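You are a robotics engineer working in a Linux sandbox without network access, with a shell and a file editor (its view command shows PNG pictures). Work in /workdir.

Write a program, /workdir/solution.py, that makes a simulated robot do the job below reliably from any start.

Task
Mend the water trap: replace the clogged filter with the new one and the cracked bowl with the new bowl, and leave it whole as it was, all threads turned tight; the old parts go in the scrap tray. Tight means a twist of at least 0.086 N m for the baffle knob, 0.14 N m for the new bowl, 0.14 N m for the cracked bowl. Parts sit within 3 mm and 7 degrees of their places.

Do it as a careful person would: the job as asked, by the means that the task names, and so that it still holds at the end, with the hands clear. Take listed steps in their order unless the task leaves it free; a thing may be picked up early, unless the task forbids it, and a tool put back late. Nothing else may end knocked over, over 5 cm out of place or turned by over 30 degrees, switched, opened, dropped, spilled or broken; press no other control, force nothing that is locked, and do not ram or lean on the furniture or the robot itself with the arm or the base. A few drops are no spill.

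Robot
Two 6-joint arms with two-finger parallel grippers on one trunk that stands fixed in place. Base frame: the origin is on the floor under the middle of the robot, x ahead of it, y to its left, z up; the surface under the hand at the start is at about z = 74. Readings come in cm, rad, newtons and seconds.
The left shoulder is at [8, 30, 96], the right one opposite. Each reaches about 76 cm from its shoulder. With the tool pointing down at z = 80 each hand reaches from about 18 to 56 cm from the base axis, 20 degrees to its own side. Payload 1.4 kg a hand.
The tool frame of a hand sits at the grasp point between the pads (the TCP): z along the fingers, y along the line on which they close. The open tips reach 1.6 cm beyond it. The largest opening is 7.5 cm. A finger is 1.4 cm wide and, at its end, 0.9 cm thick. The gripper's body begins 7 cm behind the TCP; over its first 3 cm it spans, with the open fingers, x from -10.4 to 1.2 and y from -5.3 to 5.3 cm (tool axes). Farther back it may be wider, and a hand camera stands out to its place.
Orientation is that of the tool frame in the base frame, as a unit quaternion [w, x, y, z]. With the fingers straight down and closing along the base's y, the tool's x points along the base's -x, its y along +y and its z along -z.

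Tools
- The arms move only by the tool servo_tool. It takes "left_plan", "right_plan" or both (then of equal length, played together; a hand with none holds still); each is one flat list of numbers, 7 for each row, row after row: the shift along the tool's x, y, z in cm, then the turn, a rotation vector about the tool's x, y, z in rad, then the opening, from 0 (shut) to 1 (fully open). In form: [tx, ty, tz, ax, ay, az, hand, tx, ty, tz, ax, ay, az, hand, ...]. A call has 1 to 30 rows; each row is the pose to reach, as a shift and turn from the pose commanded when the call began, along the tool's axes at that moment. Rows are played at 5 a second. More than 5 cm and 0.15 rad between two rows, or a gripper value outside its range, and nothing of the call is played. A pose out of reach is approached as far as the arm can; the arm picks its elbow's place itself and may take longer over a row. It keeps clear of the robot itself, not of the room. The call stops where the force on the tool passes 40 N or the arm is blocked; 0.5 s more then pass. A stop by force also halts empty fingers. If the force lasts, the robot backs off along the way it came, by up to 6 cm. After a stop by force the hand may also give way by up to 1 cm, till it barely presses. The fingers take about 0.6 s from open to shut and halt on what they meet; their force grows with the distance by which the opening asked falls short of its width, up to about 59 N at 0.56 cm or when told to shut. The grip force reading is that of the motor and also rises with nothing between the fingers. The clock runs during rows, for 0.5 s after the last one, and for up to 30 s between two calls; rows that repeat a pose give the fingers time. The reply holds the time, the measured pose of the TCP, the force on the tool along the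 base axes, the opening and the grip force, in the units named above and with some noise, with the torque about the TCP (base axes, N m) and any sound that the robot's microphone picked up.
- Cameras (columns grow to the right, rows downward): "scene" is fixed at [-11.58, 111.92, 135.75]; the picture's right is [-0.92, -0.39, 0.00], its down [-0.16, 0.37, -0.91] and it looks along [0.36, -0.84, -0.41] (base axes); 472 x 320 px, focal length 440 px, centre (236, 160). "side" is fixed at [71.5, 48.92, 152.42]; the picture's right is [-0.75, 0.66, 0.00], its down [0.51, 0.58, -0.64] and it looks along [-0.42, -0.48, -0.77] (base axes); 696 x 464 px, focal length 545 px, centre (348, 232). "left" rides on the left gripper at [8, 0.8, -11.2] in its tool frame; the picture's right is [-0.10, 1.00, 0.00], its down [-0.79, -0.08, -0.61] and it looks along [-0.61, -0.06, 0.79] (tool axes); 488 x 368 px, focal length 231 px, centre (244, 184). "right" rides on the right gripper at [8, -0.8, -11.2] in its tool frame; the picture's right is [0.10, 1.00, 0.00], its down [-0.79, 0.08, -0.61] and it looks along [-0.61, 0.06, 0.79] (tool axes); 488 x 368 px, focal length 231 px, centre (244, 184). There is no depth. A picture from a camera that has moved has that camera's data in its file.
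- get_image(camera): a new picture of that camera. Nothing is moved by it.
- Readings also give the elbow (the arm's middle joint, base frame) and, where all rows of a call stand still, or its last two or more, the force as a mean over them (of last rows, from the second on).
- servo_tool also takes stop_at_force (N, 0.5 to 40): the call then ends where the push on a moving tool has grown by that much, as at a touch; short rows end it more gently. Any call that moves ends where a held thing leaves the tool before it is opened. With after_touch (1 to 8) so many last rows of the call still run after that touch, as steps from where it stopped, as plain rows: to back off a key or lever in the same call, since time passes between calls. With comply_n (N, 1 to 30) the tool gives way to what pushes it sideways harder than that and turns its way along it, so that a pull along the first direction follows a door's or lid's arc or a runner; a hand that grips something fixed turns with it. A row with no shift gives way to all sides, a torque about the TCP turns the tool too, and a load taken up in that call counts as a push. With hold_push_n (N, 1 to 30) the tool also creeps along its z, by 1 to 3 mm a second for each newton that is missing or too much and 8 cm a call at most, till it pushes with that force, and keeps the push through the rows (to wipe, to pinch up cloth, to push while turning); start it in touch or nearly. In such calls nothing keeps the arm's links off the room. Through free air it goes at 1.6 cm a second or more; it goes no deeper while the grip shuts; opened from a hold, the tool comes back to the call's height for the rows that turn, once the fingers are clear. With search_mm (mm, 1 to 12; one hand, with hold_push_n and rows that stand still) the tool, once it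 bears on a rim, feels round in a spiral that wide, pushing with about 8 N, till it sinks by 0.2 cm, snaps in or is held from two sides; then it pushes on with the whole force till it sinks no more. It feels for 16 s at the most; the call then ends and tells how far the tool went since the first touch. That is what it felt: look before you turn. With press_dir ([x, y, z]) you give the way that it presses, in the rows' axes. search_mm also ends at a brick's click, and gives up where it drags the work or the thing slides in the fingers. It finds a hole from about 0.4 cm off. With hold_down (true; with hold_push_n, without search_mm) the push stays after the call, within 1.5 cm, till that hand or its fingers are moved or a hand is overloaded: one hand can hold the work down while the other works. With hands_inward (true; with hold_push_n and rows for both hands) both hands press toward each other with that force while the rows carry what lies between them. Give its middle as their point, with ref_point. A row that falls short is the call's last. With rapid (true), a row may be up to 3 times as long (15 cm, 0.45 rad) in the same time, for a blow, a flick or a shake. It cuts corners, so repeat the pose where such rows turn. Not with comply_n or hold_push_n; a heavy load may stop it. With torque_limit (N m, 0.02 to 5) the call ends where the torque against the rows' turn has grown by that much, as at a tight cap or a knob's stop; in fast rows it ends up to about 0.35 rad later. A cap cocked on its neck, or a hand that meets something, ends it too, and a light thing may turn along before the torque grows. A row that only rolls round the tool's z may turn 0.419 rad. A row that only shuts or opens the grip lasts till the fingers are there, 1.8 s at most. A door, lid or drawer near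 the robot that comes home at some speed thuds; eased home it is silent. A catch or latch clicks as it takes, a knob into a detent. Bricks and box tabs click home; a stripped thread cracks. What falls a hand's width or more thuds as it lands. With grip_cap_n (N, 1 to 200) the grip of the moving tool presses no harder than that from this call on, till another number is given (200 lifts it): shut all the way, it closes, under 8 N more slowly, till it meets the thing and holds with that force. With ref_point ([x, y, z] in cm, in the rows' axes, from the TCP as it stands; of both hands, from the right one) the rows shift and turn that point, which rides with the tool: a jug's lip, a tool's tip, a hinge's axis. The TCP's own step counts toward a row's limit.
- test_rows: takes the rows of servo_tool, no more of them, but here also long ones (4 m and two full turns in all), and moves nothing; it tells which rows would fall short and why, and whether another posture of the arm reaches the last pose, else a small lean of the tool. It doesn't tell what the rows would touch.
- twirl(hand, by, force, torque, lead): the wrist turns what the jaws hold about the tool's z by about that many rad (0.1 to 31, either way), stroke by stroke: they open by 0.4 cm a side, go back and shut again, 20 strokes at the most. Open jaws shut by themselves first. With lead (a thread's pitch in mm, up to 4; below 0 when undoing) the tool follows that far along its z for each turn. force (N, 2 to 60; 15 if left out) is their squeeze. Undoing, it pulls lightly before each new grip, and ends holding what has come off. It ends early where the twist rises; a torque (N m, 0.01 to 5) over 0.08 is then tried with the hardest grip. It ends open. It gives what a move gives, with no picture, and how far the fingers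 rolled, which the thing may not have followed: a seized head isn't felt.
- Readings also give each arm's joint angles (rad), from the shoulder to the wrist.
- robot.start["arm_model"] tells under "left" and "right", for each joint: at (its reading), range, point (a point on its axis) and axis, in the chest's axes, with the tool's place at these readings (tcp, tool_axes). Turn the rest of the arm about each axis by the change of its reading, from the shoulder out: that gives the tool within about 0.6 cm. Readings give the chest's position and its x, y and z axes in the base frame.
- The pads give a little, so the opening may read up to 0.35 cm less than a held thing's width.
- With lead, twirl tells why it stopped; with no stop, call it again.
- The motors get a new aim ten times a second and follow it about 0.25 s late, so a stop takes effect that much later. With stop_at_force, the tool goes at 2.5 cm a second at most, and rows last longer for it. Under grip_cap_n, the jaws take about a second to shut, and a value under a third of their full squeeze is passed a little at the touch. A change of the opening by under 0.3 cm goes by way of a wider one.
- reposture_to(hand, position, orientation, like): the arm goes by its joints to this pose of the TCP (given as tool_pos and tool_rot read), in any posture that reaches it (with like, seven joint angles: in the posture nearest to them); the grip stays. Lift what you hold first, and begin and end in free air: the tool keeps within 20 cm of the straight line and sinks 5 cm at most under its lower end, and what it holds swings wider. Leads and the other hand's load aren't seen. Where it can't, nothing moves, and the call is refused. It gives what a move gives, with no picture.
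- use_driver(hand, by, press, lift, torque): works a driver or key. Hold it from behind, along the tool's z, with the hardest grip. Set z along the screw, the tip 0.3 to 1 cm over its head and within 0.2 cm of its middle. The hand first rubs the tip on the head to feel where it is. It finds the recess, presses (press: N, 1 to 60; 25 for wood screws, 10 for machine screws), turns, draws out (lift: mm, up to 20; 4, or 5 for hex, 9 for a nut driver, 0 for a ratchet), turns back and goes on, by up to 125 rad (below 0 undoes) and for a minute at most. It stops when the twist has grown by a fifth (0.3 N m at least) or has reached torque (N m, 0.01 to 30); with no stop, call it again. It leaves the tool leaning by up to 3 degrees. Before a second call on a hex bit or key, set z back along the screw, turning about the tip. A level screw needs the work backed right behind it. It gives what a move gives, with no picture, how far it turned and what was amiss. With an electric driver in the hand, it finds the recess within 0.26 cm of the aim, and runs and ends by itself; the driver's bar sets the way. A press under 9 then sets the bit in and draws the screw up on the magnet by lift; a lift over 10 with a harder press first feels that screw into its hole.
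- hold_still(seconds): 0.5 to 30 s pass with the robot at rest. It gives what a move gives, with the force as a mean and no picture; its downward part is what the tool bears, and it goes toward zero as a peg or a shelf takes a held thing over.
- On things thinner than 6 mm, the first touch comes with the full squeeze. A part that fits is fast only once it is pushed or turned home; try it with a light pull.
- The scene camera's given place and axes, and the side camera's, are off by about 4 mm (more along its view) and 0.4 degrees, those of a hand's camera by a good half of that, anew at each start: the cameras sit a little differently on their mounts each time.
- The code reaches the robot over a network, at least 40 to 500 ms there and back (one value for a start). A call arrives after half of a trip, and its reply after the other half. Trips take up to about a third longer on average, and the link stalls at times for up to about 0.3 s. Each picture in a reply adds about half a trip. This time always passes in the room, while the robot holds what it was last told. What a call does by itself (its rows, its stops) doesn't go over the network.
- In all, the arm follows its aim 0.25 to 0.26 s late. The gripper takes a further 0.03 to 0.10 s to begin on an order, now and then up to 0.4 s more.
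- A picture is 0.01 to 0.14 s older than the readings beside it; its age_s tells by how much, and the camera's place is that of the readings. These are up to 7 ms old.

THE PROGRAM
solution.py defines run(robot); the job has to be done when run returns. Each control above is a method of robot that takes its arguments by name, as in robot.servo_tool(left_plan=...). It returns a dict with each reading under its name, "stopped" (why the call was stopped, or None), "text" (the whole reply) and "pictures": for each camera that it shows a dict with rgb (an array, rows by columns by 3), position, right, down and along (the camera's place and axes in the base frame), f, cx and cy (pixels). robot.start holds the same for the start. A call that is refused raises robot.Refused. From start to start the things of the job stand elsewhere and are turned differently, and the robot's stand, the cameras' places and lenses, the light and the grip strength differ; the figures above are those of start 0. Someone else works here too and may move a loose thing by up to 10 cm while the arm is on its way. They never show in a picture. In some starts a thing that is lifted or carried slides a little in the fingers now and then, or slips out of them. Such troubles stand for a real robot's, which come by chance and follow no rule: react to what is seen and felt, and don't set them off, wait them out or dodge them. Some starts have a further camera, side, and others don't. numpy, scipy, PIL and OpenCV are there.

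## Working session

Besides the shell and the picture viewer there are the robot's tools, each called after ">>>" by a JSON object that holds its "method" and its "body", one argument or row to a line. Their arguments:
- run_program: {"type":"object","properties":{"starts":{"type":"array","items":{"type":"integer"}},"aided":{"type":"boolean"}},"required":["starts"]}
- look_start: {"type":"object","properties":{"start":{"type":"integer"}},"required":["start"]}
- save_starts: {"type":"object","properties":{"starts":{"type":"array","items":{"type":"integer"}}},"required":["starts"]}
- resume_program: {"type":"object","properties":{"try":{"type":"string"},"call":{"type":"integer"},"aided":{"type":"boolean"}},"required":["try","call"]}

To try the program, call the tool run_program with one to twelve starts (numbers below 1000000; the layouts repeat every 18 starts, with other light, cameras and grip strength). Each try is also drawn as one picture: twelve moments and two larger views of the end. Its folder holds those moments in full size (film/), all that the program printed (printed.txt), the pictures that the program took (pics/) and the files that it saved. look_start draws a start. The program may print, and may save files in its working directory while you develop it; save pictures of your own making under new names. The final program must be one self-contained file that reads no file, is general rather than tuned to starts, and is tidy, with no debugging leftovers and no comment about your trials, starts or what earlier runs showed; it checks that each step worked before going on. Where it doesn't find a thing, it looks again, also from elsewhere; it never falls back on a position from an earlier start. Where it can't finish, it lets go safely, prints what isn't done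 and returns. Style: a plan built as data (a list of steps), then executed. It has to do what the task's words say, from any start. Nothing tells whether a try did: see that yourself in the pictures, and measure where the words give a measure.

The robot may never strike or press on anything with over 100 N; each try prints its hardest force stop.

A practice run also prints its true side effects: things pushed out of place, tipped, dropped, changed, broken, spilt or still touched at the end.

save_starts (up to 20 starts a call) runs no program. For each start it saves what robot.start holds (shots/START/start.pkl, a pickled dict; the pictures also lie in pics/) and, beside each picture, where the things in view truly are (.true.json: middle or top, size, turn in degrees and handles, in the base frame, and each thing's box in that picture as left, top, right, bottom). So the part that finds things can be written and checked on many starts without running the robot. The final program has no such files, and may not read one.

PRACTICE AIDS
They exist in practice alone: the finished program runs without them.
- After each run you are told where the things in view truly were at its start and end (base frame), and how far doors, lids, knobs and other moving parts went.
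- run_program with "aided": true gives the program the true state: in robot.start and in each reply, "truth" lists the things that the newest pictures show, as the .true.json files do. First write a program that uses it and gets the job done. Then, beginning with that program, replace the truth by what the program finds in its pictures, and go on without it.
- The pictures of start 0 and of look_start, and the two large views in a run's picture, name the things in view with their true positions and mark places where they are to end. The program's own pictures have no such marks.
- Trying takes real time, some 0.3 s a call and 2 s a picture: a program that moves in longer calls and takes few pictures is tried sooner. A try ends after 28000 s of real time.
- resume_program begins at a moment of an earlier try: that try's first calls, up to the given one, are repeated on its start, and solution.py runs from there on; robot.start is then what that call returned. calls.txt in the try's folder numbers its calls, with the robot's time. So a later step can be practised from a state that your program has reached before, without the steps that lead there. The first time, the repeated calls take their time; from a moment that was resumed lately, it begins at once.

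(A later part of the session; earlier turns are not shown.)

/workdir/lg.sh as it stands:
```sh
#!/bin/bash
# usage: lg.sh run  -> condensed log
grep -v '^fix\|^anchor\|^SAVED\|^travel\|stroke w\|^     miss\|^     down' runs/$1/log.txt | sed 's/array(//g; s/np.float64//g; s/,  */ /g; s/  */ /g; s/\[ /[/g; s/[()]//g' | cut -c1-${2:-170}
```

```bash
cd /workdir && cat src/60_job.py src/90_run.py
```

```text
# ---------------------------------------------------------------- picking up and setting down

CARRY_GRIP, TWIST_GRIP, HARDEST_GRIP = 15.0, 20.0, 55.0


class Handler(Watcher):
    """Moves loose parts from place to place."""

    def free_sites(self, part):
        """Places on the board with room around them, with a cost for being far from the trap or the arm."""
        bench = self.bench
        arm = min(self.arms, key=lambda arm: norm((arm.shoulder - bench.trap)[:2]))
        points = np.array(list(itertools.product(np.arange(-10.0, 10.1), np.arange(-15.0, 15.1), [0.0])))
        gap = np.min([bench.gap(points + EZ * h, part) for h in (1.0, 2.2)], 0) - part.shape.radius
        reach = np.linalg.norm((points - arm.shoulder)[:, :2], axis=1)
        cost = (0.04 * np.linalg.norm(points - bench.trap, axis=1) + 0.1 * np.maximum(np.abs(reach - 34) - 4, 0)
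                + 0.1 * np.maximum(20 + arm.shoulder[0] - points[:, 0], 0) + 0.4 * np.maximum(5.0 - gap, 0))
        sites = []
        for k in np.argsort(cost):
            if gap[k] > 2.0 and not bench.in_tray(points[k]) and all(norm(points[k] - s.p) > 5 for s, _ in sites):
                sites.append((along(points[k]), cost[k]))
        return sites[:6]

    def lying_sites(self, part):
        """Free places at which a lying part is turned so that a hand can stand it up."""
        sites = []
        for (site, cost), angle in itertools.product(self.free_sites(part)[:2], SPINS[::3]):
            pose = along(site.p + EZ * part.shape.radius - heading(angle) * part.shape.height / 2, heading(angle))
            merit = max(grasps(arm, self.bench, part, pose, 2.2)[1][LEANS == 0.85].max() for arm in self.arms)
            sites.append((pose, cost - merit))
        return sorted(sites, key=lambda site: site[1])[:4]

    def tray_sites(self, part):
        """Places in the tray: for a bowl near one end, so that the other stays free."""
        bench, radius = self.bench, part.shape.radius
        half = TRAY_HALF[:2] - radius - 1.4
        spots = np.array([[x, y, TRAY_FLOOR] for x in np.linspace(-1, 1, 5) * half[0] for y in np.linspace(-0.5, 0.5, 3) * half[1]])
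        points = bench.tray.pose.place(spots)
        gap = bench.gap(points + EZ * 1.5, part) - radius
        cost = -0.5 * np.minimum(gap, 2.5) + 0.5 * (part.kind is BOWL) * (half[0] - np.abs(spots[:, 0]))
        return [(along(points[k]), cost[k]) for k in np.argsort(cost)[:8] if gap[k] > 0.6]

    def trap_sites(self, part):
        return [(along(at_height(self.bench.trap, part.kind.loose)), 0.0)]

    def choose(self, part, sites, lean, leeway, spare):
        """The arm and the grip that serve best to move a part to one of the sites, or None."""
        best, choice = -np.inf, None
        for arm in sorted(self.arms, key=lambda arm: arm.parked):
            tools, merits = grasps(arm, self.bench, part, part.pose, spare)
            off = np.abs(LEANS - lean)[:, None]
            merits = np.where(off > leeway, -np.inf, merits - off - 0.7 * arm.parked)
            costs = 0.1 * np.abs(wrap(yaw_of(tools) - arm.bearing(part.pose.p)))
            for tried in self.grips_tried:
                costs += 0.5 * (np.linalg.norm(tools.gap_to(tried) * [1, 1, 1, 4, 4, 4], axis=1) < 1.3)
            merits = merits - costs.reshape(merits.shape)
            for row, (site, cost) in itertools.product(np.argsort(-merits.max(1)), sites):
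                if merits[row].max() + 2.9 - cost > best:
                    tool = tools[row * len(SPINS) + merits[row].argmax()]
                    total = merits[row].max() + placings(arm, self.bench, part, site, pinched(tool.inverse() @ part.pose))[1] - cost
                    if total > best:
                        best, choice = total, (arm, tool, part.kind.width + spare)
        LOG('choose', part.name, '%.2f' % best, choice and (choice[0].name, choice[1].p, choice[1].axis, spare))  # DEV
        return choice

    def fetch(self, part, sites, lean=0.0, leeway=np.pi):
        """Picks a part up for one of the sites with about this lean, by way of the board where no one grip serves."""
        for attempt in range(6):
            if self.held:
                if self.held.part is part and not attempt:
                    return
                self.set_down(self.free_sites)
            if part.pose is None:
                self.search(part)
            ways = [(sites, lean, leeway if attempt < 3 else np.pi), (self.free_sites, 0.0, np.pi)]
            ways += [(self.lying_sites, np.pi / 2, np.pi)] * (not part.upright)
            for spare, (goal, *liked) in itertools.product((2.2, 1.3), ways):
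                choice = self.choose(part, goal(part), *liked, spare)
                if choice:
                    break
            else:
                part.lose(part.middle)
                raise Trouble(f"neither hand can take the {part.name} where it is")
            self.grips_tried.append(choice[1])
            if self.pick(part, *choice):
                if goal == sites:
                    return
                self.set_down(goal)
        raise Trouble(f"the {part.name} could not be picked up")

    def come_down(self, part, arm, tool, opening):
        """Brings the open fingers round a part, looking on the way. False where things are not as planned."""
        rise, planned = part.kind.rise, part.pose
        self.travel(arm, self.raised(arm, tool, rise, 10.5 - tool.p[2]), opening)
        for height in (0.72 * rise, 0.0):
            sight = self.look(arm)
            if not self.confirm(part, sight, 0.9):
                self.glide_to(arm, self.raised(arm, arm.pose, 0.0, 10.5 - arm.pose.p[2]))
                if self.bench.on_trap(part) or not self.spot(part, [sight], 0.12):
                    part.lose(part.middle)
                return False
            if norm(part.pose.p - planned.p) > 0.8 or angle_between(part.pose.axis, planned.axis) > 0.25:
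                return False
            if height and self.notice(sight, part):
                return False
            S = swing(planned.axis, part.pose.axis)
            self.glide_to(arm, Pose(part.pose.p + S @ (tool.p - planned.p) + EZ * height, S @ tool.R))
        arm.relax(rest=0)
        sight = self.look(arm)
        if self.confirm(part, sight, 0.9) or sight.shown(part, part.pose) < 0.3:
            inside = tool.local(planned.place(EZ * part.kind.pinch))
            for _ in range(3):
                miss = part.pose.place(EZ * part.kind.pinch) - arm.pose.place(inside)
                LOG('   at the part, miss', miss)  # DEV
                if norm(miss[:2]) < 0.3 or norm(miss) > 1.0 or arm.pose.axis[2] > -0.8:
                    break
                arm.trim(miss, inside)
            if norm(miss) < 0.55:
                return True
        self.glide_to(arm, arm.pose.moved(EZ * rise))
        return False

    def pick(self, part, arm, tool, opening):
        """Takes a part up. False where it turned out to lie elsewhere."""
        kind = part.kind
        if not self.come_down(part, arm, tool, opening):
            return False
        arm.jaws(0.0, grip_cap_n=CARRY_GRIP)
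        before = self.look(arm)
        LOG('   gripped', part.name, arm.width)  # DEV
        if abs(arm.width - kind.width) > 0.45:
            self.let_go(arm, kind)
            raise Trouble(f"the fingers missed the {part.name}")
        squeezed = part.pose = part.pose.moved(-arm.pose.R[:, 1] * arm.pose.local(part.middle)[1])
        if self.confirm(part, before, 0.15) and norm(part.pose.p - squeezed.p) > 0.25:
            part.pose = squeezed
        threaded = kind.pitch and self.bench.on_trap(part)
        self.note_hold(arm, part, part.pose, before)
        if threaded and not self.comes_free(before):
            self.leave_on_trap()
            raise Trouble(f"the {part.name} is still on its thread", back=1)
        self.lift(tool.p[2] + kind.rise)
        return True

    def lift(self, height):
        arm = self.held.arm
        self.glide_to(arm, Pose(at_height(arm.pose.p, height), arm.pose.R), speed=5.0)
        self.sits_still(self.look(arm))

    def comes_free(self, before):
        """Lifts the held part a little off the trap. False, and down again, where the whole trap comes along."""
        arm = self.held.arm
        down = arm.pose
        for rise in (0.75, 1.1, 1.45, 1.8):
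            if arm.pose.p[2] < down.p[2] + 0.45:
                self.glide_to(arm, down.moved(EZ * rise), speed=3.0)
        if not self.head_follows(before, self.look(arm)):
            return True
        self.glide_to(arm, down, speed=3.0)
        return False

    def leave_on_trap(self):
        held = self.held
        held.part.pose = along(at_height(self.bench.trap, held.part.kind.loose))
        self.let_go(held.arm, held.part.kind)

    def let_go(self, arm, kind):
        arm.relax(rest=0)
        arm.jaws(kind.width + 1.6)
        self.held = None
        self.glide_to(arm, self.raised(arm, arm.pose, 0.8 * kind.rise, kind.rise))

    def bring_over(self, sites):
        """Carries the held part to just over one of the sites. Gives that and the tool pose that sets it there."""
        arm, part = self.held.arm, self.held.part
        for _ in range(5):
            options = [(site, cost, *placings(arm, self.bench, part, site, self.held.inside, True)) for site, cost in sites(part)]
            site, _, tool, merit = max(options, key=lambda option: option[3] - option[1], default=(None, 0, None, -np.inf))
            if not np.isfinite(merit):
                raise Trouble(f"there is no room to put the {part.name} down")
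            self.travel(arm, tool.moved(EZ * part.kind.rise))
            sight, tray = self.look(arm), self.bench.tray
            still = self.sits_still(sight)
            if self.bench.in_tray(site.p) and not self.confirm(tray, sight, 0.7):
                self.search(tray)
            elif not self.notice(sight) and still:
                return site, tool
        raise Trouble(f"the {part.name} could not be brought to its place")

    def set_down(self, sites):
        arm, part = self.held.arm, self.held.part
        site, tool = self.bring_over(sites)
        self.glide_to(arm, tool.moved(EZ * 0.03), speed=6.0)
        self.check_grip()
        part.pose = site
        self.let_go(arm, part.kind)
        sight = self.look(arm)
        if not self.confirm(part, sight, 0.9) and not self.spot(part, [sight], 0.12):
            self.search(part)

    def recover(self):
        """Frees the hands after a step that went wrong: what is held goes down on the board."""
        self.check_grip()
        held = self.held
        if held and held.part.kind.pitch and self.bench.on_trap(held.part, held.pose):
            if held.pose.p[2] < held.part.kind.entries[-1] + 0.5 and not self.comes_free(self.look(held.arm)):
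                self.leave_on_trap()
        for arm in self.arms:
            if not arm.parked:
                if not (self.held and self.held.arm is arm):
                    arm.jaws(min(max(arm.width, 2.0) + 1.6, FULL_OPENING))
                near_trap = norm((arm.pose.p - self.bench.trap)[:2]) < 3.0 if self.bench.head.pose else False
                arm.go(self.raised(arm, arm.pose, 0.0, (13.0 if near_trap else 8.0) - arm.pose.p[2]), speed=5.0)
        if self.held:
            self.sits_still(self.look(self.held.arm))
            standing = self.held.pose.axis[2] > 0.5
            self.set_down(lambda part: self.free_sites(part) + ([] if standing else self.lying_sites(part)))


# ---------------------------------------------------------------- the plan

PLAN = [
    ("find the trap, the tray and the new parts", Fitter.look_round, ()),
    ("unscrew the cracked bowl", Fitter.unscrew, ("cracked bowl",)),
    ("put the cracked bowl in the scrap tray", Fitter.scrap, ("cracked bowl",)),
    ("unscrew the baffle knob", Fitter.unscrew, ("baffle knob",)),
    ("set the baffle knob aside", Fitter.set_aside, ("baffle knob",)),
    ("put the clogged filter in the scrap tray", Fitter.scrap, ("clogged filter",)),
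    ("measure the bare stud", Fitter.measure_stud, ()),
    ("put the new filter on the stud", Fitter.mount, ("new filter",)),
    ("put the baffle knob on the stud", Fitter.mount, ("baffle knob",)),
    ("screw the baffle knob tight", Fitter.screw_on, ("baffle knob",)),
    ("put the new bowl on the trap", Fitter.mount, ("new bowl",)),
    ("screw the new bowl tight", Fitter.screw_on, ("new bowl",)),
    ("check that the old parts are in the tray", Fitter.check_scrap, ()),
    ("take the hands clear", Fitter.withdraw, ()),
]
TRIES_PER_STEP = 7


def run(robot):
    robot = Tap(robot)  # DEV
    fitter, done, failures = Fitter(robot), 0, [0] * len(PLAN)
    fitter, done = RESTORE(robot) or (fitter, 0)  # DEV

    def attempt(words, action, *things):
        """The trouble that an action ran into, or None."""
        try:
            action(fitter, *things)
        except (Trouble, robot.Refused) as trouble:
            print(f"Trouble while trying to {words}: {trouble}")
            LOG('TROUBLE', words, trouble)  # DEV
            return trouble
        return None

    while done < len(PLAN) and failures[done] < TRIES_PER_STEP:
        words, action, things = PLAN[done]
        LOG('=====', done, words); STORE(robot, fitter, done)  # DEV
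        trouble = attempt(words, action, *things)
        if trouble is None:
            done += 1
        else:
            failures[done] += 1
            done -= getattr(trouble, "back", 0)
            all(attempt("free the hands", Fitter.recover) for _ in range(3))
    if done < len(PLAN):
        attempt("take the hands clear", Fitter.withdraw)
    print("Not done: " + "; ".join(words for words, _, _ in PLAN[done:]) if done < len(PLAN) else "The water trap is mended.")
```

```bash
cd /workdir && cat src/70_trap.py
```

```text
# ---------------------------------------------------------------- work on the trap

class Twist:
    """A hand that turns a threaded part stroke by stroke, following the thread up or down."""

    def __init__(self, arm, part, lean, low, high):
        self.arm, self.kind, self.foot, self.lean = arm, part.kind, part.pose.p, lean
        self.low, self.high, self.middle = low, high, (low + high) / 2

    @property
    def yaw(self):
        return self.middle + wrap(self.arm.yaw - self.middle)

    def tool(self, yaw, climb=0.0):
        return along(self.foot + EZ * climb) @ grip(self.kind, yaw, self.lean)

    def roll(self, yaw, pitch=0.0, **options):
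        start = self.yaw
        yaws = np.linspace(start, yaw, int(abs(yaw - start) / 0.1) + 2)[1:]
        done = self.arm.glide([self.tool(y, pitch * (y - start) / (2 * np.pi)) for y in yaws], **options)
        height = self.foot[2] + pitch * (self.yaw - start) / (2 * np.pi)
        self.foot = at_height(self.foot, np.clip(height, self.kind.seat, self.kind.loose))
        return done

    def wind(self, start, end, force, **options):
        """Grips the part at one yaw and turns it to another. Gives the turns made, and whether the twist rose."""
        arm = self.arm
        if not self.roll(start):
            raise Trouble(f"the {arm.name} hand was stopped beside the trap: {arm.stopped}")
        arm.jaws(0.0, grip_cap_n=force)
        if abs(arm.width - self.kind.width) > 0.6:
            raise Trouble("the fingers missed what they were to turn")
        self.roll(end, self.kind.pitch, **options)
        LOG('   stroke w %.2f' % arm.width, 'rolled %.2f' % (self.yaw - start), self.tool(end).gap_to(arm.pose)[:3], 'lag %.0f' % (1000 * (arm.aim - arm.q)[5]), arm.reply[arm.name + '_ft_torque'])  # DEV
        return abs(self.yaw - start) / (2 * np.pi), "torque" in (arm.stopped or "")

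    def release(self):
        self.arm.jaws(self.kind.width + 1.8)

    def stroke(self, start, end, force, **options):
        outcome = self.wind(start, end, force, **options)
        self.release()
        return outcome

    def undo(self, turns, force):
        """Breaks the thread loose with a short, firm stroke and makes the rest of the turns with long ones."""
        if turns > 0.15:
            turns -= self.stroke(self.middle - 0.4, self.middle + 0.4, force, speed=5.0)[0]
        count = int(np.ceil(2 * np.pi * turns / (self.high - self.low) - 0.1))
        for _ in range(count):
            half = min(np.pi * turns / count, (self.high - self.low) / 2)
            self.stroke(self.middle - half, self.middle + half, max(TWIST_GRIP, force - 15.0))
            self.arm.look()

    def do_up(self, turns):
        """Turns till the part seats, then slowly till the twist is twice what counts as tight. False if never."""
        kind = self.kind
        while turns > 0:
            made, seated = self.stroke(self.high, self.low, TWIST_GRIP, torque_limit=kind.tight)
            turns -= max(made, 0.1)
            self.arm.look()
            if (seated or turns <= 0) and any(
                    self.stroke(self.middle + 0.4, self.middle - 0.4, force, speed=1.5, torque_limit=2 * kind.tight)[1]
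                    for force in (kind.force, kind.force + 15.0)):
                return True
        return False

    def rising_yaw(self, near):
        """The yaw nearest to this one at which the hand can rise off the trap."""
        yaws = np.linspace(self.low, self.high, 17)
        room = self.arm.room(batch([self.tool(yaw, self.kind.rise) for yaw in yaws]))
        return yaws[(np.minimum(room, 0.08) - 0.02 * np.abs(yaws - near)).argmax()]

    def leave(self):
        """The pose over the part that the hand can rise to."""
        self.roll(self.rising_yaw(self.yaw))
        return self.tool(self.yaw, self.kind.rise)


FEELERS = np.array([0.085 * np.sqrt(k) * heading(2.4 * k) for k in range(10)])


class Fitter(Handler):
    """The steps of the repair. Each can be begun again after a mishap."""

    def look_round(self):
        bench = self.bench
        self.find([part for part in (bench.parts["cracked bowl"], bench.tray, bench.parts["new bowl"], bench.parts["new filter"])
                   if part.pose is None])
        for part in (bench.parts["baffle knob"], bench.parts["clogged filter"]):
            part.pose = along(at_height(bench.trap, part.kind.seat))

    def stroke_range(self, part):
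        """The arm, the lean and the widest range of yaws with which a part on the trap can be turned."""
        kind, best = part.kind, (0.5, None)
        for arm, lean in itertools.product(self.arms, (0.0, -0.1, -0.2)):
            yaws = arm.bearing(self.bench.trap) + np.arange(-2.2, 2.21, 0.05)
            tools = along(part.pose.p) @ batch([grip(kind, yaw, lean) for yaw in yaws])
            gap = self.bench.gap(tools.place(hand_points(kind.width + 1.8)), part).min(-1)
            runs, count = ndi.label((arm.room(tools) > 0.07) & (gap > 0.25))
            for run in range(1, count + 1):
                low, high = yaws[runs == run][[0, -1]]
                merit = high - low + 2 * lean - 0.3 * arm.parked - 0.02 * norm(arm.shoulder - tools.p[0]) + 1.0
                if merit > best[0] and high - low > 0.8:
                    best = (merit, (arm, lean, low, high))
        if best[1] is None:
            raise Trouble(f"neither hand has room to turn the {part.name}")
        LOG('strokes', best[1][0].name, best[1][1:])  # DEV
        return best[1]

    def straddle(self, part):
        """Brings the open fingers down round a part on the trap."""
        kind = part.kind
        arm, lean, low, high = self.stroke_range(part)
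        twist, yaws = Twist(arm, part, lean, low, high), np.linspace(low, high, 9)
        tools = batch([twist.tool(yaw) for yaw in yaws])
        tool = tools[(ease_of(arm, self.bench, tools, kind.width + 1.8, kind.rise, part) - 0.2 * np.abs(yaws - yaws[4])).argmax()]
        self.travel(arm, tool.moved(EZ * kind.rise), kind.width + 1.8)
        arm.look()
        self.glide_to(arm, tool.moved(EZ * kind.rise * 0.7))
        self.glide_to(arm, tool)
        arm.look()
        return twist

    def height_on_trap(self, part):
        """How high the foot of a part sits on the trap, or None where it is found elsewhere."""
        if not self.inspect(part):
            part.lose(self.bench.trap)
            self.search(part)
        return part.pose.p[2] if self.bench.on_trap(part) else None

    def unscrew(self, name):
        """Undoes a part's thread and lifts it off; it is not let go once it may be loose."""
        part = self.bench.parts[name]
        kind = part.kind
        for force in (kind.force + 5.0, HARDEST_GRIP):
            height = self.height_on_trap(part)
            if height is None:
                return
            twist = self.straddle(part)
            twist.undo((kind.loose - max(height, kind.seat)) / kind.pitch - 0.35, force)
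            if any(self.twist_off(twist, part) for _ in range(3)):
                return
            self.glide_to(twist.arm, twist.leave())
        raise Trouble(f"the {name} does not come loose")

    def twist_off(self, twist, part):
        """Makes one more stroke and takes the part up. False where its thread still holds."""
        arm = twist.arm
        twist.wind(twist.low, twist.rising_yaw(twist.high), TWIST_GRIP)
        before = self.look(arm)
        pose = arm.pose @ grip(part.kind, 0.0, twist.lean).inverse()
        self.note_hold(arm, part, before.across(part, pose).pose or pose, before)
        if self.comes_free(before):
            self.lift(twist.tool(0.0).p[2] + part.kind.rise)
            return True
        twist.release()
        self.held, part.pose = None, along(twist.foot)
        return False

    def scrap(self, name):
        part, bench = self.bench.parts[name], self.bench
        if bench.tray.pose is None:
            self.search(bench.tray)
        self.locate(part)
        if self.held or not bench.in_tray(part.middle, 0.8):
            self.fetch(part, self.tray_sites)
            self.set_down(self.tray_sites)
        if not bench.in_tray(part.middle, 0.8):
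            raise Trouble(f"the {name} is not in the tray")

    def set_aside(self, name):
        part = self.bench.parts[name]
        self.locate(part)
        if self.held or self.bench.on_trap(part):
            self.fetch(part, self.free_sites)
            self.set_down(self.free_sites)
        if self.bench.on_trap(part):
            raise Trouble(f"the {name} is still on the trap")

    def measure_stud(self):
        if not self.inspect(self.bench.head):
            raise Trouble("the bare stud of the trap is not seen")

    def mount(self, name):
        """Lowers a part over the stud till it rests on the trap."""
        part = self.bench.parts[name]
        kind = part.kind
        self.locate(part)
        if not self.bench.on_trap(part) or part.pose.p[2] > kind.loose + 0.25:
            self.fetch(part, self.trap_sites, kind.lean, kind.leeway)
            self.lower_over_stud()
            self.leave_on_trap()
        height = self.height_on_trap(part)
        if height is None or height > kind.loose + 0.25:
            raise Trouble(f"the {name} did not go onto the trap")

    def insist_on_grip(self):
        """A part that has slid in the fingers is no longer known finely enough for the stud."""
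        if self.held.slid:
            raise Trouble(f"the {self.held.part.name} slid in the fingers and needs a new grip")

    def lower_over_stud(self):
        """Takes the held part down to where it rests."""
        self.insist_on_grip()
        arm, kind, foot = self.held.arm, self.held.part.kind, self.held.inside.p
        R = self.bring_over(self.trap_sites)[1].R
        for height in kind.entries:
            if not any(self.slips_over(at_height(self.bench.trap + feeler, height), R) for feeler in FEELERS):
                raise Trouble(f"the {self.held.part.name} does not go over the stud")
        above = np.inf
        while 0.35 < self.held.pose.p[2] - kind.loose < above - 0.2:
            above = self.held.pose.p[2] - kind.loose
            self.glide_to(arm, Pose(at_height(self.bench.trap, kind.loose + max(above - 0.9, 0.0)) - R @ foot, R), speed=3.0)
            LOG('     down', arm.pose.place(foot) - self.bench.trap)  # DEV

    def slips_over(self, entry, R):
        """Centres the held part's foot over a point and lowers it. False where it comes down on an edge there."""
        self.insist_on_grip()
        arm, foot = self.held.arm, self.held.inside.p
        start = Pose(entry - 0.45 * arm.dip_way(foot)[0] - R @ foot, R)
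        if abs(arm.pose.p[2] - start.p[2] - 1.0) > 0.5:
            self.glide_to(arm, start.moved(EZ * 1.0))
        self.glide_to(arm, start, speed=5.0)
        arm.relax(rest=0)
        for _ in range(2):
            self.sits_still(self.look(arm))
            self.insist_on_grip()
            self.centre(foot, entry)
        for push in (0.55, 1.0):
            if self.held.pose.p[2] > entry[2] - 0.26:
                arm.dip(self.held.pose.p[2] - entry[2] + push, foot)
                LOG('     dipped', arm.pose.place(foot) - entry)  # DEV
        sight = self.look(arm)
        self.sits_still(sight)
        self.insist_on_grip()
        return self.held.pose.p[2] < entry[2] - 0.24 or bool(self.held.part.kind.pitch) and not self.comes_free(sight)

    def centre(self, foot, entry):
        arm = self.held.arm
        for _ in range(10):
            at = arm.pose.place(foot)
            miss = entry - at - arm.dip_way(foot)[0] * (at[2] - entry[2])
            LOG('     miss', miss[:2], 'above %.2f' % (at[2] - entry[2]))  # DEV
            if norm(miss) < 0.05:
                break
            arm.trim(miss, foot)

    def screw_on(self, name):
        part = self.bench.parts[name]
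        kind = part.kind
        if not self.bench.on_trap(part):
            raise Trouble(f"the {name} is not on the trap", back=1)
        twist = self.straddle(part)
        tight = twist.do_up((part.pose.p[2] - kind.seat) / kind.pitch + 2.0)
        part.pose = along(twist.foot)
        self.glide_to(twist.arm, twist.leave())
        height = self.height_on_trap(part)
        if height is None or height > kind.seat + 0.2 or not tight:
            raise Trouble(f"the {name} did not screw down tight", back=1)

    def check_scrap(self):
        """Makes sure that the tray stands where it was and holds both old parts."""
        bench = self.bench
        self.search(bench.tray)
        for name in ("cracked bowl", "clogged filter"):
            self.scrap(name)

    def withdraw(self):
        for arm in self.arms:
            if not arm.parked:
                self.park(arm)
```

>>> {"method": "run_program", "body": {
  "starts": [3,7,8,9,11,12],
  "aided": true
}}

```text
start 3: the program ran to its end; ended at 2111 s after 744 calls; force stops 0; side effects: none; picture: runs/032_start3/film.png
truly, at the start (base frame, cm): new filter middle [38.0, 9.2, 76.2], turned -107.0 degrees; new bowl middle [50.0, -0.5, 78.6], turned 158.0 degrees; cracked bowl middle [40.5, -8.5, 81.6], turned -90.0 degrees; scrap tray top [41.0, -23.0, 75.4], turned -90.0 degrees; water trap head middle [40.0, -8.5, 78.7], turned -90.0 degrees; scrap tray middle [41.0, -23.0, 76.2], turned -90.0 degrees; repair board middle [45.5, -10.0, 75.0], turned -90.0 degrees
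truly, at the end (base frame, cm): swirl vane middle [40.5, -8.4, 78.6], turned -90.0 degrees; new filter middle [40.6, -8.5, 80.4], turned -76.0 degrees; baffle knob middle [68.1, -2.8, 74.9], turned -99.0 degrees; new bowl middle [50.0, -0.5, 78.6], turned 158.0 degrees; clogged filter middle [38.7, -24.8, 76.6], turned 164.0 degrees; cracked bowl middle [45.8, -21.6, 79.0], turned -38.0 degrees; scrap tray top [41.0, -23.0, 75.4], turned -90.0 degrees; scrap tray middle [41.0, -23.0, 76.2], turned -90.0 degrees; water trap head middle [40.1, -8.5, 78.7], turned -90.0 degrees
Trouble while trying to set the baffle knob aside: the baffle knob slipped out of the fingers
Trouble while trying to put the new filter on the stud: the new filter slipped out of the fingers
Trouble while trying to put the baffle knob on the stud: the baffle knob slipped out of the fingers
Trouble while trying to put the baffle knob on the stud: not found: baffle knob
Trouble while trying to put the baffle knob on the stud: not found: baffle knob
Trouble while trying to put the baffle knob on the stud: not found: baffle knob
Trouble while trying to put the baffle knob on the stud: not found: baffle knob
Trouble while trying to put the baffle knob on the stud: not found: baffle knob
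Trouble while trying to put the baffle knob on the stud: not found: baffle knob
Not done: put the baffle knob on the stud; screw the baffle knob tight; put the new bowl on the trap; screw the new bowl tight; check that the old parts are in the tray; take the hands clear

start 7: the program ran to its end; ended at 1298 s after 490 calls; force stops 0; side effects: none; picture: runs/032_start7/film.png
truly, at the start (base frame, cm): new filter middle [50.3, 5.5, 76.2], turned 138.0 degrees; new bowl middle [42.8, 6.7, 78.6], turned 139.0 degrees; cracked bowl middle [40.5, -8.5, 81.6], turned -90.0 degrees; scrap tray top [41.0, -23.0, 75.4], turned -90.0 degrees; scrap tray middle [41.0, -23.0, 76.2], turned -90.0 degrees; water trap head middle [40.1, -8.5, 78.7], turned -90.0 degrees; repair board middle [45.5, -10.0, 75.0], turned -90.0 degrees
truly, at the end (base frame, cm): swirl vane middle [40.5, -8.5, 78.6], turned -92.0 degrees; new filter middle [40.5, -8.4, 80.4], turned 122.0 degrees; baffle knob middle [40.5, -8.5, 82.3], turned -76.0 degrees; new bowl middle [40.5, -8.5, 81.6], turned 139.0 degrees; clogged filter middle [38.3, -21.1, 76.6], turned -46.0 degrees; cracked bowl middle [45.1, -23.1, 79.0], turned -35.0 degrees; scrap tray top [41.0, -22.8, 75.4], turned -91.0 degrees; scrap tray middle [41.0, -22.8, 76.2], turned -91.0 degrees; water trap head middle [40.1, -8.5, 78.7], turned -91.0 degrees
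Trouble while trying to put the baffle knob on the stud: the baffle knob slipped out of the fingers
The water trap is mended.

start 8: the program ran to its end; ended at 714 s after 238 calls; force stops 0; side effects: none; picture: runs/032_start8/film.png
truly, at the start (base frame, cm): new filter middle [40.2, 24.4, 76.2], turned 71.0 degrees; new bowl middle [42.8, 14.4, 78.6], turned 171.0 degrees; cracked bowl middle [35.5, 11.5, 81.6], turned -90.0 degrees; scrap tray top [36.0, -3.0, 75.4], turned -90.0 degrees; scrap tray middle [36.0, -3.0, 76.2], turned -90.0 degrees; water trap head middle [35.0, 11.5, 78.7], turned -90.0 degrees; repair board middle [40.5, 10.0, 75.0], turned -90.0 degrees; trap leaflet middle [71.8, 9.1, 87.3], turned -90.0 degrees
truly, at the end (base frame, cm): swirl vane middle [35.6, 11.5, 78.6], turned -90.0 degrees; new filter middle [40.6, 11.3, 76.0], turned -144.0 degrees; baffle knob middle [33.5, 21.8, 75.7], turned -71.0 degrees; new bowl middle [42.9, 14.4, 78.6], turned 171.0 degrees; clogged filter middle [34.6, -3.5, 76.6], turned -129.0 degrees; cracked bowl middle [39.8, -2.8, 79.0], turned -87.0 degrees; scrap tray top [36.0, -3.0, 75.4], turned -90.0 degrees; water trap head middle [35.1, 11.5, 78.7], turned -90.0 degrees; repair board middle [40.5, 10.0, 75.0], turned -90.0 degrees
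Trouble while trying to put the clogged filter in the scrap tray: the clogged filter slipped out of the fingers
Trouble while trying to put the new filter on the stud: the new filter slipped out of the fingers
Trouble while trying to put the new filter on the stud: neither hand can take the new filter where it is
Trouble while trying to put the new filter on the stud: neither hand can take the new filter where it is
Trouble while trying to put the new filter on the stud: neither hand can take the new filter where it is
Trouble while trying to put the new filter on the stud: neither hand can take the new filter where it is
Trouble while trying to put the new filter on the stud: neither hand can take the new filter where it is
Trouble while trying to put the new filter on the stud: neither hand can take the new filter where it is
Not done: put the new filter on the stud; put the baffle knob on the stud; screw the baffle knob tight; put the new bowl on the trap; screw the new bowl tight; check that the old parts are in the tray; take the hands clear

start 9: the program ran to its end; ended at 986 s after 323 calls; force stops 0; side effects: trap filter old is still touched; trap filter old was dropped, not set down; picture: runs/032_start9/film.png
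truly, at the start (base frame, cm): new filter middle [40.9, 6.5, 76.2], turned 25.0 degrees; new bowl middle [38.8, -4.4, 78.6], turned 83.0 degrees; cracked bowl middle [30.5, -3.5, 81.6], turned -90.0 degrees; scrap tray top [31.0, -18.0, 75.4], turned -90.0 degrees; scrap tray middle [31.0, -18.0, 76.2], turned -90.0 degrees; water trap head middle [30.1, -3.5, 78.7], turned -90.0 degrees; repair board middle [35.5, -5.0, 75.0], turned -90.0 degrees; trap leaflet middle [65.5, -5.1, 87.3], turned -90.0 degrees
truly, at the end (base frame, cm): swirl vane middle [30.4, -3.4, 78.6], turned -90.0 degrees; new filter middle [30.5, -3.4, 80.4], turned 8.0 degrees; baffle knob middle [35.8, -6.4, 76.3], turned -151.0 degrees; new bowl middle [38.8, -4.4, 78.6], turned 84.0 degrees; cracked bowl middle [35.0, -18.5, 79.0], turned 145.0 degrees; scrap tray top [31.0, -18.0, 75.4], turned -90.0 degrees; scrap tray middle [31.0, -18.0, 76.2], turned -90.0 degrees; water trap head middle [30.0, -3.5, 78.7], turned -90.0 degrees; repair board middle [35.5, -5.0, 75.0], turned -90.0 degrees
Trouble while trying to put the clogged filter in the scrap tray: the clogged filter slipped out of the fingers
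Trouble while trying to put the baffle knob on the stud: the baffle knob slipped out of the fingers
Trouble while trying to put the baffle knob on the stud: neither hand can take the baffle knob where it is
Trouble while trying to put the baffle knob on the stud: neither hand can take the baffle knob where it is
Trouble while trying to put the baffle knob on the stud: neither hand can take the baffle knob where it is
Trouble while trying to put the baffle knob on the stud: neither hand can take the baffle knob where it is
Trouble while trying to put the baffle knob on the stud: neither hand can take the baffle knob where it is
Trouble while trying to put the baffle knob on the stud: neither hand can take the baffle knob where it is
Not done: put the baffle knob on the stud; screw the baffle knob tight; put the new bowl on the trap; screw the new bowl tight; check that the old parts are in the tray; take the hands clear

start 11: the program ran to its end; ended at 1585 s after 800 calls; force stops 0; side effects: none; picture: runs/032_start11/film.png
truly, at the start (base frame, cm): new filter middle [41.1, 9.8, 76.2], turned -179.0 degrees; new bowl middle [30.2, 24.4, 78.6], turned -152.0 degrees; cracked bowl middle [30.5, 6.5, 81.6], turned -90.0 degrees; scrap tray top [31.0, -8.0, 75.4], turned -90.0 degrees; scrap tray middle [31.0, -8.0, 76.2], turned -90.0 degrees; water trap head middle [30.0, 6.5, 78.7], turned -90.0 degrees; repair board middle [35.5, 5.0, 75.0], turned -90.0 degrees; trap leaflet middle [63.8, 4.3, 87.3], turned -88.0 degrees
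truly, at the end (base frame, cm): swirl vane middle [30.5, 6.6, 78.6], turned -90.0 degrees; new filter middle [30.5, 6.5, 80.4], turned -164.0 degrees; baffle knob middle [40.4, 12.0, 76.3], turned -90.0 degrees; new bowl middle [30.2, 24.4, 78.6], turned -152.0 degrees; clogged filter middle [28.4, -6.5, 76.6], turned -74.0 degrees; cracked bowl middle [35.4, -7.8, 79.0], turned 21.0 degrees; scrap tray top [31.0, -8.0, 75.4], turned -90.0 degrees; scrap tray middle [31.0, -8.0, 76.2], turned -90.0 degrees; water trap head middle [30.0, 6.5, 78.7], turned -90.0 degrees
Trouble while trying to set the baffle knob aside: the baffle knob slipped out of the fingers
Trouble while trying to put the baffle knob on the stud: the baffle knob could not be picked up
Trouble while trying to put the baffle knob on the stud: the baffle knob could not be picked up
Trouble while trying to put the baffle knob on the stud: the baffle knob could not be picked up
Trouble while trying to put the baffle knob on the stud: the baffle knob could not be picked up
Trouble while trying to put the baffle knob on the stud: the baffle knob could not be picked up
Trouble while trying to put the baffle knob on the stud: the baffle knob could not be picked up
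Trouble while trying to put the baffle knob on the stud: the baffle knob could not be picked up
Not done: put the baffle knob on the stud; screw the baffle knob tight; put the new bowl on the trap; screw the new bowl tight; check that the old parts are in the tray; take the hands clear

start 12: the program ran to its end; ended at 1493 s after 496 calls; force stops 0; side effects: none; picture: runs/032_start12/film.png
truly, at the start (base frame, cm): new filter middle [45.7, 6.8, 76.2], turned 124.0 degrees; new bowl middle [35.7, 12.7, 78.6], turned 142.0 degrees; cracked bowl middle [35.5, -3.5, 81.6], turned -90.0 degrees; scrap tray top [36.0, -18.0, 75.4], turned -90.0 degrees; scrap tray middle [36.0, -18.0, 76.2], turned -90.0 degrees; water trap head middle [35.0, -3.5, 78.7], turned -90.0 degrees; repair board middle [40.5, -5.0, 75.0], turned -90.0 degrees; trap leaflet middle [70.0, -5.3, 87.3], turned -95.0 degrees
truly, at the end (base frame, cm): swirl vane middle [35.5, -3.5, 78.6], turned -90.0 degrees; new filter middle [42.8, 7.7, 76.0], turned -4.0 degrees; baffle knob middle [45.4, -6.4, 75.7], turned -39.0 degrees; new bowl middle [35.7, 12.7, 78.6], turned 142.0 degrees; clogged filter middle [38.7, -18.1, 76.6], turned 112.0 degrees; cracked bowl middle [32.8, -17.9, 79.0], turned 48.0 degrees; scrap tray top [36.0, -18.0, 75.4], turned -90.0 degrees; scrap tray middle [36.0, -18.0, 76.2], turned -90.0 degrees
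Trouble while trying to put the clogged filter in the scrap tray: the clogged filter slipped out of the fingers
Trouble while trying to put the new filter on the stud: the new filter slipped out of the fingers
Trouble while trying to put the new filter on the stud: neither hand can take the new filter where it is
Trouble while trying to put the new filter on the stud: the new filter could not be picked up
Trouble while trying to put the new filter on the stud: the new filter could not be picked up
Trouble while trying to put the new filter on the stud: the new filter could not be picked up
Trouble while trying to put the new filter on the stud: the new filter could not be picked up
Trouble while trying to put the new filter on the stud: neither hand can take the new filter where it is
Not done: put the new filter on the stud; put the baffle knob on the stud; screw the baffle knob tight; put the new bowl on the trap; screw the new bowl tight; check that the old parts are in the tray; take the hands clear
```

```bash
cd /workdir && ./lg.sh 032_start8 170 | grep -v 'spot .* None None\| confirm' | awk '/DROPPING/{p=1} p' | head -60
```

```text
DROPPING clogged filter row 12 of 18
 [172 servo_tool t=520] None ['heard: thud']
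TROUBLE put the clogged filter in the scrap tray the clogged filter slipped out of the fingers
===== 5 put the clogged filter in the scrap tray
search clogged filter [-6.8 -14.27 7.17]
spot clogged filter 0.82 [-5.88 -13.52 0.33] [-0. 0. 1.] E[0.02 -0.02 -0.07] t0
===== 6 measure the bare stud
 gauge trap head q 0.65 shown 2.00 [-0.03 0.08 0.02] [0. -0.] 'E[0.43 0.03 0.07] t0'
===== 7 put the new filter on the stud
choose new filter 5.57 'left' [-0.18 14.41 2.26] [-0.29 0.08 -0.96] 2.2
 at the part miss [0.08 0.18 -0.04]
 gripped new filter 1.82
 in hand new filter q 0.77 of 0.74 shift 0.00 err E[0.05 0.03 -0.04] t0 w 1.82
DROPPING new filter row 12 of 15
TROUBLE put the new filter on the stud the new filter slipped out of the fingers
===== 7 put the new filter on the stud
search new filter [-4.58 1.53 11.15]
 gauge new filter q 0.33 shown 1.90 [0.05 -0.02 4.11] [-0.01 0.02] 'E[-5.02 0.23 4.31] t90'
spot new filter 0.37 [0.93 0.36 0.94] [-0.6 0.8 0.01] E[0.11 0.02 -0.05] t90
choose new filter -inf None
choose new filter -inf None
choose new filter -inf None
choose new filter -inf None
choose new filter -inf None
choose new filter -inf None
TROUBLE put the new filter on the stud neither hand can take the new filter where it is
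===== 7 put the new filter on the stud
search new filter [0.21 1.32 0.95]
spot new filter 0.52 [-0.56 2.26 0.97] [0.58 -0.81 -0.02] E[0.04 -0.01 -0.05] t90
choose new filter -inf None
choose new filter -inf None
choose new filter -inf None
choose new filter -inf None
choose new filter -inf None
choose new filter -inf None
TROUBLE put the new filter on the stud neither hand can take the new filter where it is
===== 7 put the new filter on the stud
search new filter [0.14 1.29 0.95]
spot new filter 0.41 [-0.55 2.27 0.96] [0.58 -0.81 -0.01] E[0.05 -0.01 -0.04] t90
choose new filter -inf None
choose new filter -inf None
choose new filter -inf None
choose new filter -inf None
choose new filter -inf None
choose new filter -inf None
TROUBLE put the new filter on the stud neither hand can take the new filter where it is
===== 7 put the new filter on the stud
search new filter [0.15 1.29 0.95]
spot new filter 0.38 [-0.55 2.27 0.97] [0.58 -0.82 -0.01] E[0.04 -0.01 -0.04] t90
choose new filter -inf None
choose new filter -inf None
choose new filter -inf None
choose new filter -inf None
choose new filter -inf None
choose new filter -inf None
TROUBLE put the new filter on the stud neither hand can take the new filter where it is
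===== 7 put the new filter on the stud
search new filter [0.14 1.29 0.95]
spot new filter 0.42 [-0.56 2.27 0.97] [0.58 -0.81 -0.01] E[0.04 -0.01 -0.04] t90
choose new filter -inf None
```

```bash
cd /workdir && ./lg.sh 032_start12 170 | grep -v 'spot .* None None' | awk '/DROPPING new filter/{p=1} p' | head -90
```

```text
DROPPING new filter row 18 of 22
TROUBLE put the new filter on the stud the new filter slipped out of the fingers
===== 7 put the new filter on the stud
search new filter [-5.12 1.8 11.21]
 gauge new filter q 0.40 shown 1.86 [0.06 -0.02 4.12] [0.02 0. ] 'E[-7.25 -11.19 4.32] t90'
spot new filter 0.14 [2.44 11.67 0.69] [0.01 0.99 0.13] E[0.15 0.16 -0.15] t90
choose new filter -inf None
choose new filter -inf None
choose new filter -inf None
choose new filter -inf None
choose new filter -inf None
choose new filter -inf None
TROUBLE put the new filter on the stud neither hand can take the new filter where it is
===== 7 put the new filter on the stud
search new filter [2.45 12.86 0.95]
spot new filter 0.49 [2.3 11.53 0.96] [0.06 1. 0.01] E[0.07 0.03 -0.03] t90
choose new filter -inf None
choose new filter -inf None
choose new filter -inf None
choose new filter -inf None
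choose new filter 0.22 'left' [2.42 13.6 1.79] [-0.04 -0.66 -0.75] 1.3
 confirm new filter q 0.55 shown 1.00 [-0.02 -0.05 -0.03] 'E[0.05 -0.02 -0.06] t90'
 confirm new filter q 0.45 shown 1.00 [0.01 0.18 0.06] 'E[0.07 0.16 0.02] t90'
search new filter [2.35 12.68 0.95]
spot new filter 0.41 [2.44 13.91 0.98] [-0.07 -1. -0.01] E[0.06 0.02 -0.03] t90
choose new filter -inf None
choose new filter 0.58 'right' [2.29 11.84 1.79] [0.05 0.66 -0.75] 2.2
 confirm new filter q 0.49 shown 1.00 [-0.03 0.14 -0.11] 'E[0.05 0.15 -0.15] t90'
 confirm new filter q 0.46 shown 1.00 [-0. 0.01 -0.05] 'E[0.05 0.17 -0.1 ] t90'
search new filter [2.35 12.85 0.95]
spot new filter 0.50 [2.28 11.51 0.97] [0.07 1. -0. ] E[0.06 0.01 -0.04] t90
choose new filter -inf None
choose new filter -inf None
choose new filter -inf None
choose new filter -inf None
choose new filter -0.22 'left' [2.42 13.58 1.79] [-0.05 -0.66 -0.75] 1.3
 confirm new filter q 0.57 shown 1.00 [-0.01 -0.09 -0.08] 'E[0.04 -0.08 -0.11] t90'
 confirm new filter q 0.45 shown 1.00 [-0.02 0.05 -0.02] 'E[0.05 -0.03 -0.06] t90'
search new filter [2.34 12.62 0.95]
spot new filter 0.35 [2.27 11.51 0.99] [0.07 1. 0.01] E[0.05 0.01 -0. ] t90
choose new filter -inf None
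choose new filter -inf None
choose new filter -inf None
choose new filter 2.65 'left' [2.41 13.58 1.79] [-0.04 -0.66 -0.75] 1.3
 confirm new filter q 0.54 shown 1.00 [0. -0.05 -0.06] 'E[0.05 -0.04 -0.08] t90'
 confirm new filter q 0.44 shown 1.00 [-0.01 0.07 0.01] 'E[0.05 0.03 -0.03] t90'
spot new filter 0.02 [-14.89 15.86 0.91] [0.59 -0.81 0. ] E[-16.48 2.19 -0.09] t90
search new filter [2.35 12.66 0.95]
spot new filter 0.39 [2.28 11.52 0.98] [0.06 1. 0. ] E[0.06 0.02 -0.01] t90
choose new filter -inf None
choose new filter -inf None
choose new filter -inf None
choose new filter 2.11 'left' [2.41 13.59 1.79] [-0.04 -0.66 -0.75] 1.3
 confirm new filter q 0.58 shown 1.00 [-0.01 -0.04 -0.02] 'E[0.05 -0.02 -0.06] t90'
 confirm new filter q 0.44 shown 1.00 [-0. 0.04 0.01] 'E[0.05 0.01 -0.03] t90'
search new filter [2.35 12.68 0.95]
spot new filter 0.35 [2.29 11.51 0.98] [0.06 1. 0. ] E[0.06 0.01 -0.02] t90
choose new filter -inf None
choose new filter -inf None
choose new filter -inf None
choose new filter 1.61 'left' [2.41 13.58 1.79] [-0.04 -0.66 -0.75] 1.3
 confirm new filter q 0.55 shown 1.00 [-0.03 -0.12 -0.1 ] 'E[0.04 -0.11 -0.14] t90'
 confirm new filter q 0.44 shown 1.00 [0.02 0.21 0.05] 'E[0.06 0.1 0. ] t90'
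TROUBLE put the new filter on the stud the new filter could not be picked up
===== 7 put the new filter on the stud
search new filter [2.34 12.59 0.95]
spot new filter 0.43 [2.28 11.52 0.96] [0.07 1. 0.01] E[0.06 0.02 -0.03] t90
choose new filter -inf None
choose new filter -inf None
choose new filter -inf None
choose new filter -inf None
choose new filter -2.01 'left' [2.42 13.59 1.79] [-0.04 -0.66 -0.75] 1.3
 confirm new filter q 0.52 shown 1.00 [-0.01 -0.09 -0.08] 'E[0.04 -0.08 -0.11] t90'
 confirm new filter q 0.46 shown 1.00 [0.01 0.13 0.04] 'E[0.06 0.05 -0.02] t90'
search new filter [2.34 12.62 0.95]
spot new filter 0.39 [2.27 11.51 0.98] [0.07 1. 0.01] E[0.05 0.01 -0.01] t90
choose new filter -inf None
choose new filter -inf None
choose new filter -inf None
choose new filter -inf None
choose new filter -2.49 'left' [2.42 13.58 1.79] [-0.05 -0.66 -0.75] 1.3
 confirm new filter q 0.56 shown 1.00 [0. -0.06 -0.05] 'E[0.05 -0.05 -0.09] t90'
 confirm new filter q 0.44 shown 1.00 [0. 0.1 0.02] 'E[0.06 0.05 -0.01] t90'
spot new filter 0.01 [-14.14 16.41 0.99] [0.59 -0.81 0. ] E[-15.73 2.75 0. ] t90
search new filter [2.35 12.65 0.95]
spot new filter 0.44 [2.43 13.9 1. ] [-0.06 -1. -0.01] E[0.06 0.01 -0. ] t90
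choose new filter -inf None
choose new filter 0.08 'right' [2.3 11.84 1.79] [0.04 0.66 -0.75] 2.2
 confirm new filter q 0.49 shown 1.00 [-0.02 0.17 -0.12] 'E[0.05 0.17 -0.17] t90'
 confirm new filter q 0.35 shown 1.00 [0.06 0.89 0.11] 'E[0.11 1.06 0.04] t90'
```

```bash
cd /workdir && ./lg.sh 032_start11 170 | grep -v 'spot .* None None' | awk '/DROPPING/{p=1} p' | head -75
```

```text
DROPPING baffle knob row 11 of 17
 [174 servo_tool t=474] None ['heard: thud']
TROUBLE set the baffle knob aside the baffle knob slipped out of the fingers
===== 4 set the baffle knob aside
search baffle knob [-0.24 11. 5.48]
spot baffle knob 0.04 [6.15 7.1 0.04] [-0. -0. 1.] E[0.45 0.1 -0.67] t111
spot baffle knob 0.13 [6.84 6.86 1.3 ] [-1. 0.06 0.04] E[0.46 -0.1 -0.08] t111
===== 5 put the clogged filter in the scrap tray
choose clogged filter 6.49 'right' [-5.05 1.42 6.45] [0. 0. -1.] 2.2
 confirm clogged filter q 0.75 shown 0.95 [-0.05 -0.15 0.07] 'E[-0.04 -0.07 0.07] t0'
 confirm clogged filter q 0.61 shown 0.95 [0.02 0.04 -0.03] 'E[-0.03 -0.02 -0.03] t0'
 confirm clogged filter q 0.70 shown 0.95 [-0.01 -0.12 0.09] 'E[-0.05 -0.13 0.09] t0'
 at the part miss [-0.06 -0.06 -0.02]
 gripped clogged filter 1.83
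 confirm clogged filter q 0.67 shown 0.95 [0.01 0.16 -0.07] 'E[-0.01 0.03 -0.07] t0'
 in hand clogged filter q 0.74 of 0.67 shift 0.05 err E[-0.08 0.05 -0.04] t0 w 1.83
 in hand clogged filter q 0.57 of 0.67 shift 0.05 err E[0. -0.02 -0.02] t1 w 1.83
 confirm scrap tray q 0.71 shown 0.75 [-0.25 -0.16 0.01] 'E[-0.25 -0.09 0.01] t0'
 confirm clogged filter q 0.65 shown 1.00 [0.04 0.07 -0.17] 'E[0.04 0.15 -0.17] t0'
===== 6 measure the bare stud
 gauge trap head q 0.59 shown 2.00 [0.06 0. 0. ] [-0.01 0.01] 'E[0.45 0.02 0.05] t0'
===== 7 put the new filter on the stud
choose new filter 4.77 'left' [5.63 4.68 2.26] [0.08 0.29 -0.96] 2.2
 confirm new filter q 0.95 shown 0.92 [-0.02 0. 0.07] 'E[0.04 -0.01 0.07] t0'
 confirm new filter q 0.91 shown 0.94 [-0.02 -0.03 0.06] 'E[0.04 -0.01 0.06] t0'
 confirm new filter q 0.86 shown 0.91 [-0.02 -0.01 0.08] 'E[0.03 0. 0.08] t0'
 at the part miss [-0.03 -0.03 -0.01]
 gripped new filter 1.77
 confirm new filter q 0.71 shown 0.91 [-0.06 -0.04 -0.01] 'E[0.01 -0.03 -0.01] t0'
 in hand new filter q 0.75 of 0.72 shift 0.01 err E[0.04 0.05 0.05] t0 w 1.77
 in hand new filter q 0.81 of 0.72 shift 0.01 err E[0. 0.03 0.03] t1 w 1.77
 in hand new filter q 0.83 of 0.72 shift 0.00 err E[-0.03 -0. 0. ] t0 w 1.77
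 in hand new filter q 0.81 of 0.72 shift 0.01 err E[0.05 0.02 0.01] t1 w 1.77
 dipped [-0.1 0.15 -0.42]
 in hand new filter q 0.78 of 0.72 shift 0.01 err E[0.05 -0. 0.04] t2 w 1.77
 gauge new filter q 0.85 shown 1.91 [-0.03 -0.03 4.2 ] [-0. -0.01] 'E[-0.02 0.01 0. ] t0'
===== 8 put the baffle knob on the stud
choose baffle knob -inf None
choose baffle knob -inf None
choose baffle knob 8.41 'left' [5.7 6.93 2.13] [0. 0. -1.] 2.2
 confirm baffle knob q 0.59 shown 1.00 [-0.47 0.22 -0.02] 'E[0.39 0.02 -0.04] t90'
 confirm baffle knob q 0.56 shown 1.00 [0.03 -0.03 -0.07] 'E[0.42 -0.02 -0.09] t90'
 confirm baffle knob q 0.42 shown 1.00 [-0.36 0.09 0.12] 'E[0.06 0.04 0.15] t90'
 at the part miss [-0.55 0.01 0.02]
 at the part miss [0.01 -0.05 -0.1 ]
 gripped baffle knob 2.47
 confirm baffle knob q 0.43 shown 1.00 [0.34 -0.09 -0.09] 'E[0.4 0.05 -0.13] t90'
 in hand baffle knob q 0.25 of 0.37 shift 0.12 err E[0.03 0.11 0.07] t90 w 2.47
SLID? baffle knob sunk 0.24 tipped 0.53 [0.86 0.04 -1.19 3.12 0.36 -0.06] 'E[1.05 0.09 -0.99] t90'
 in hand baffle knob q 0.47 of 0.54 shift 0.02 err E[1.04 -0.03 -1. ] t88 w 2.47
 confirm baffle knob q 0.65 shown 1.00 [-0.39 0.11 -0.09] 'E[0.41 0. -0.12] t90'
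choose baffle knob -inf None
choose baffle knob -inf None
choose baffle knob 8.49 'left' [4.15 7.1 2.13] [-0. 0. -1.] 2.2
 confirm baffle knob q 0.61 shown 1.00 [-0.06 -0.02 -0.02] 'E[0.35 0.01 -0.05] t90'
 confirm baffle knob q 0.54 shown 1.00 [0.08 0.01 -0.14] 'E[0.43 0. -0.16] t90'
 confirm baffle knob q 0.48 shown 1.00 [0.02 0.07 -0.06] 'E[0.45 0.06 -0.11] t90'
 at the part miss [-0.03 0.07 -0.06]
 gripped baffle knob 2.47
 confirm baffle knob q 0.60 shown 1.00 [0. -0.03 -0.19] 'E[0.46 0.05 -0.21] t90'
 in hand baffle knob q 0.60 of 0.61 shift 0.04 err E[0.49 0.04 0.08] t90 w 2.47
 in hand baffle knob q 0.50 of 0.61 shift 0.03 err E[0.48 0.05 0.06] t90 w 2.47
 confirm baffle knob q 0.63 shown 1.00 [0.13 -0.02 -0.09] 'E[0.43 0.07 -0.12] t90'
choose baffle knob -inf None
choose baffle knob -inf None
choose baffle knob 7.77 'left' [4.14 6.95 1.82] [0.66 0.01 -0.75] 2.2
 confirm baffle knob q 0.66 shown 1.00 [0. 0.02 -0.06] 'E[0.43 0.07 -0.1 ] t90'
 confirm baffle knob q 0.56 shown 1.00 [0.28 -0.03 -0.18] 'E[0.71 0.05 -0.2 ] t90'
 confirm baffle knob q 0.26 shown 1.00 [-0.45 -0.08 -0.13] 'E[0.25 0.02 -0.1 ] t90'
choose baffle knob 4.26 'left' [4.42 6.94 1.82] [0.66 0.01 -0.75] 2.2
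 confirm baffle knob q 0.71 shown 1.00 [-0.28 0.02 -0.06] 'E[0.42 0.06 -0.09] t90'
 confirm baffle knob q 0.56 shown 1.00 [0.2 -0.03 -0.13] 'E[0.62 0.05 -0.16] t90'
 confirm baffle knob q 0.25 shown 1.00 [-0.27 0.03 -0.16] 'E[0.36 0.07 -0.13] t90'
choose baffle knob 3.86 'left' [4.34 6.93 1.82] [0.66 0.01 -0.75] 2.2
 confirm baffle knob q 0.70 shown 1.00 [-0.16 0.03 -0.09] 'E[0.46 0.06 -0.12] t90'
```

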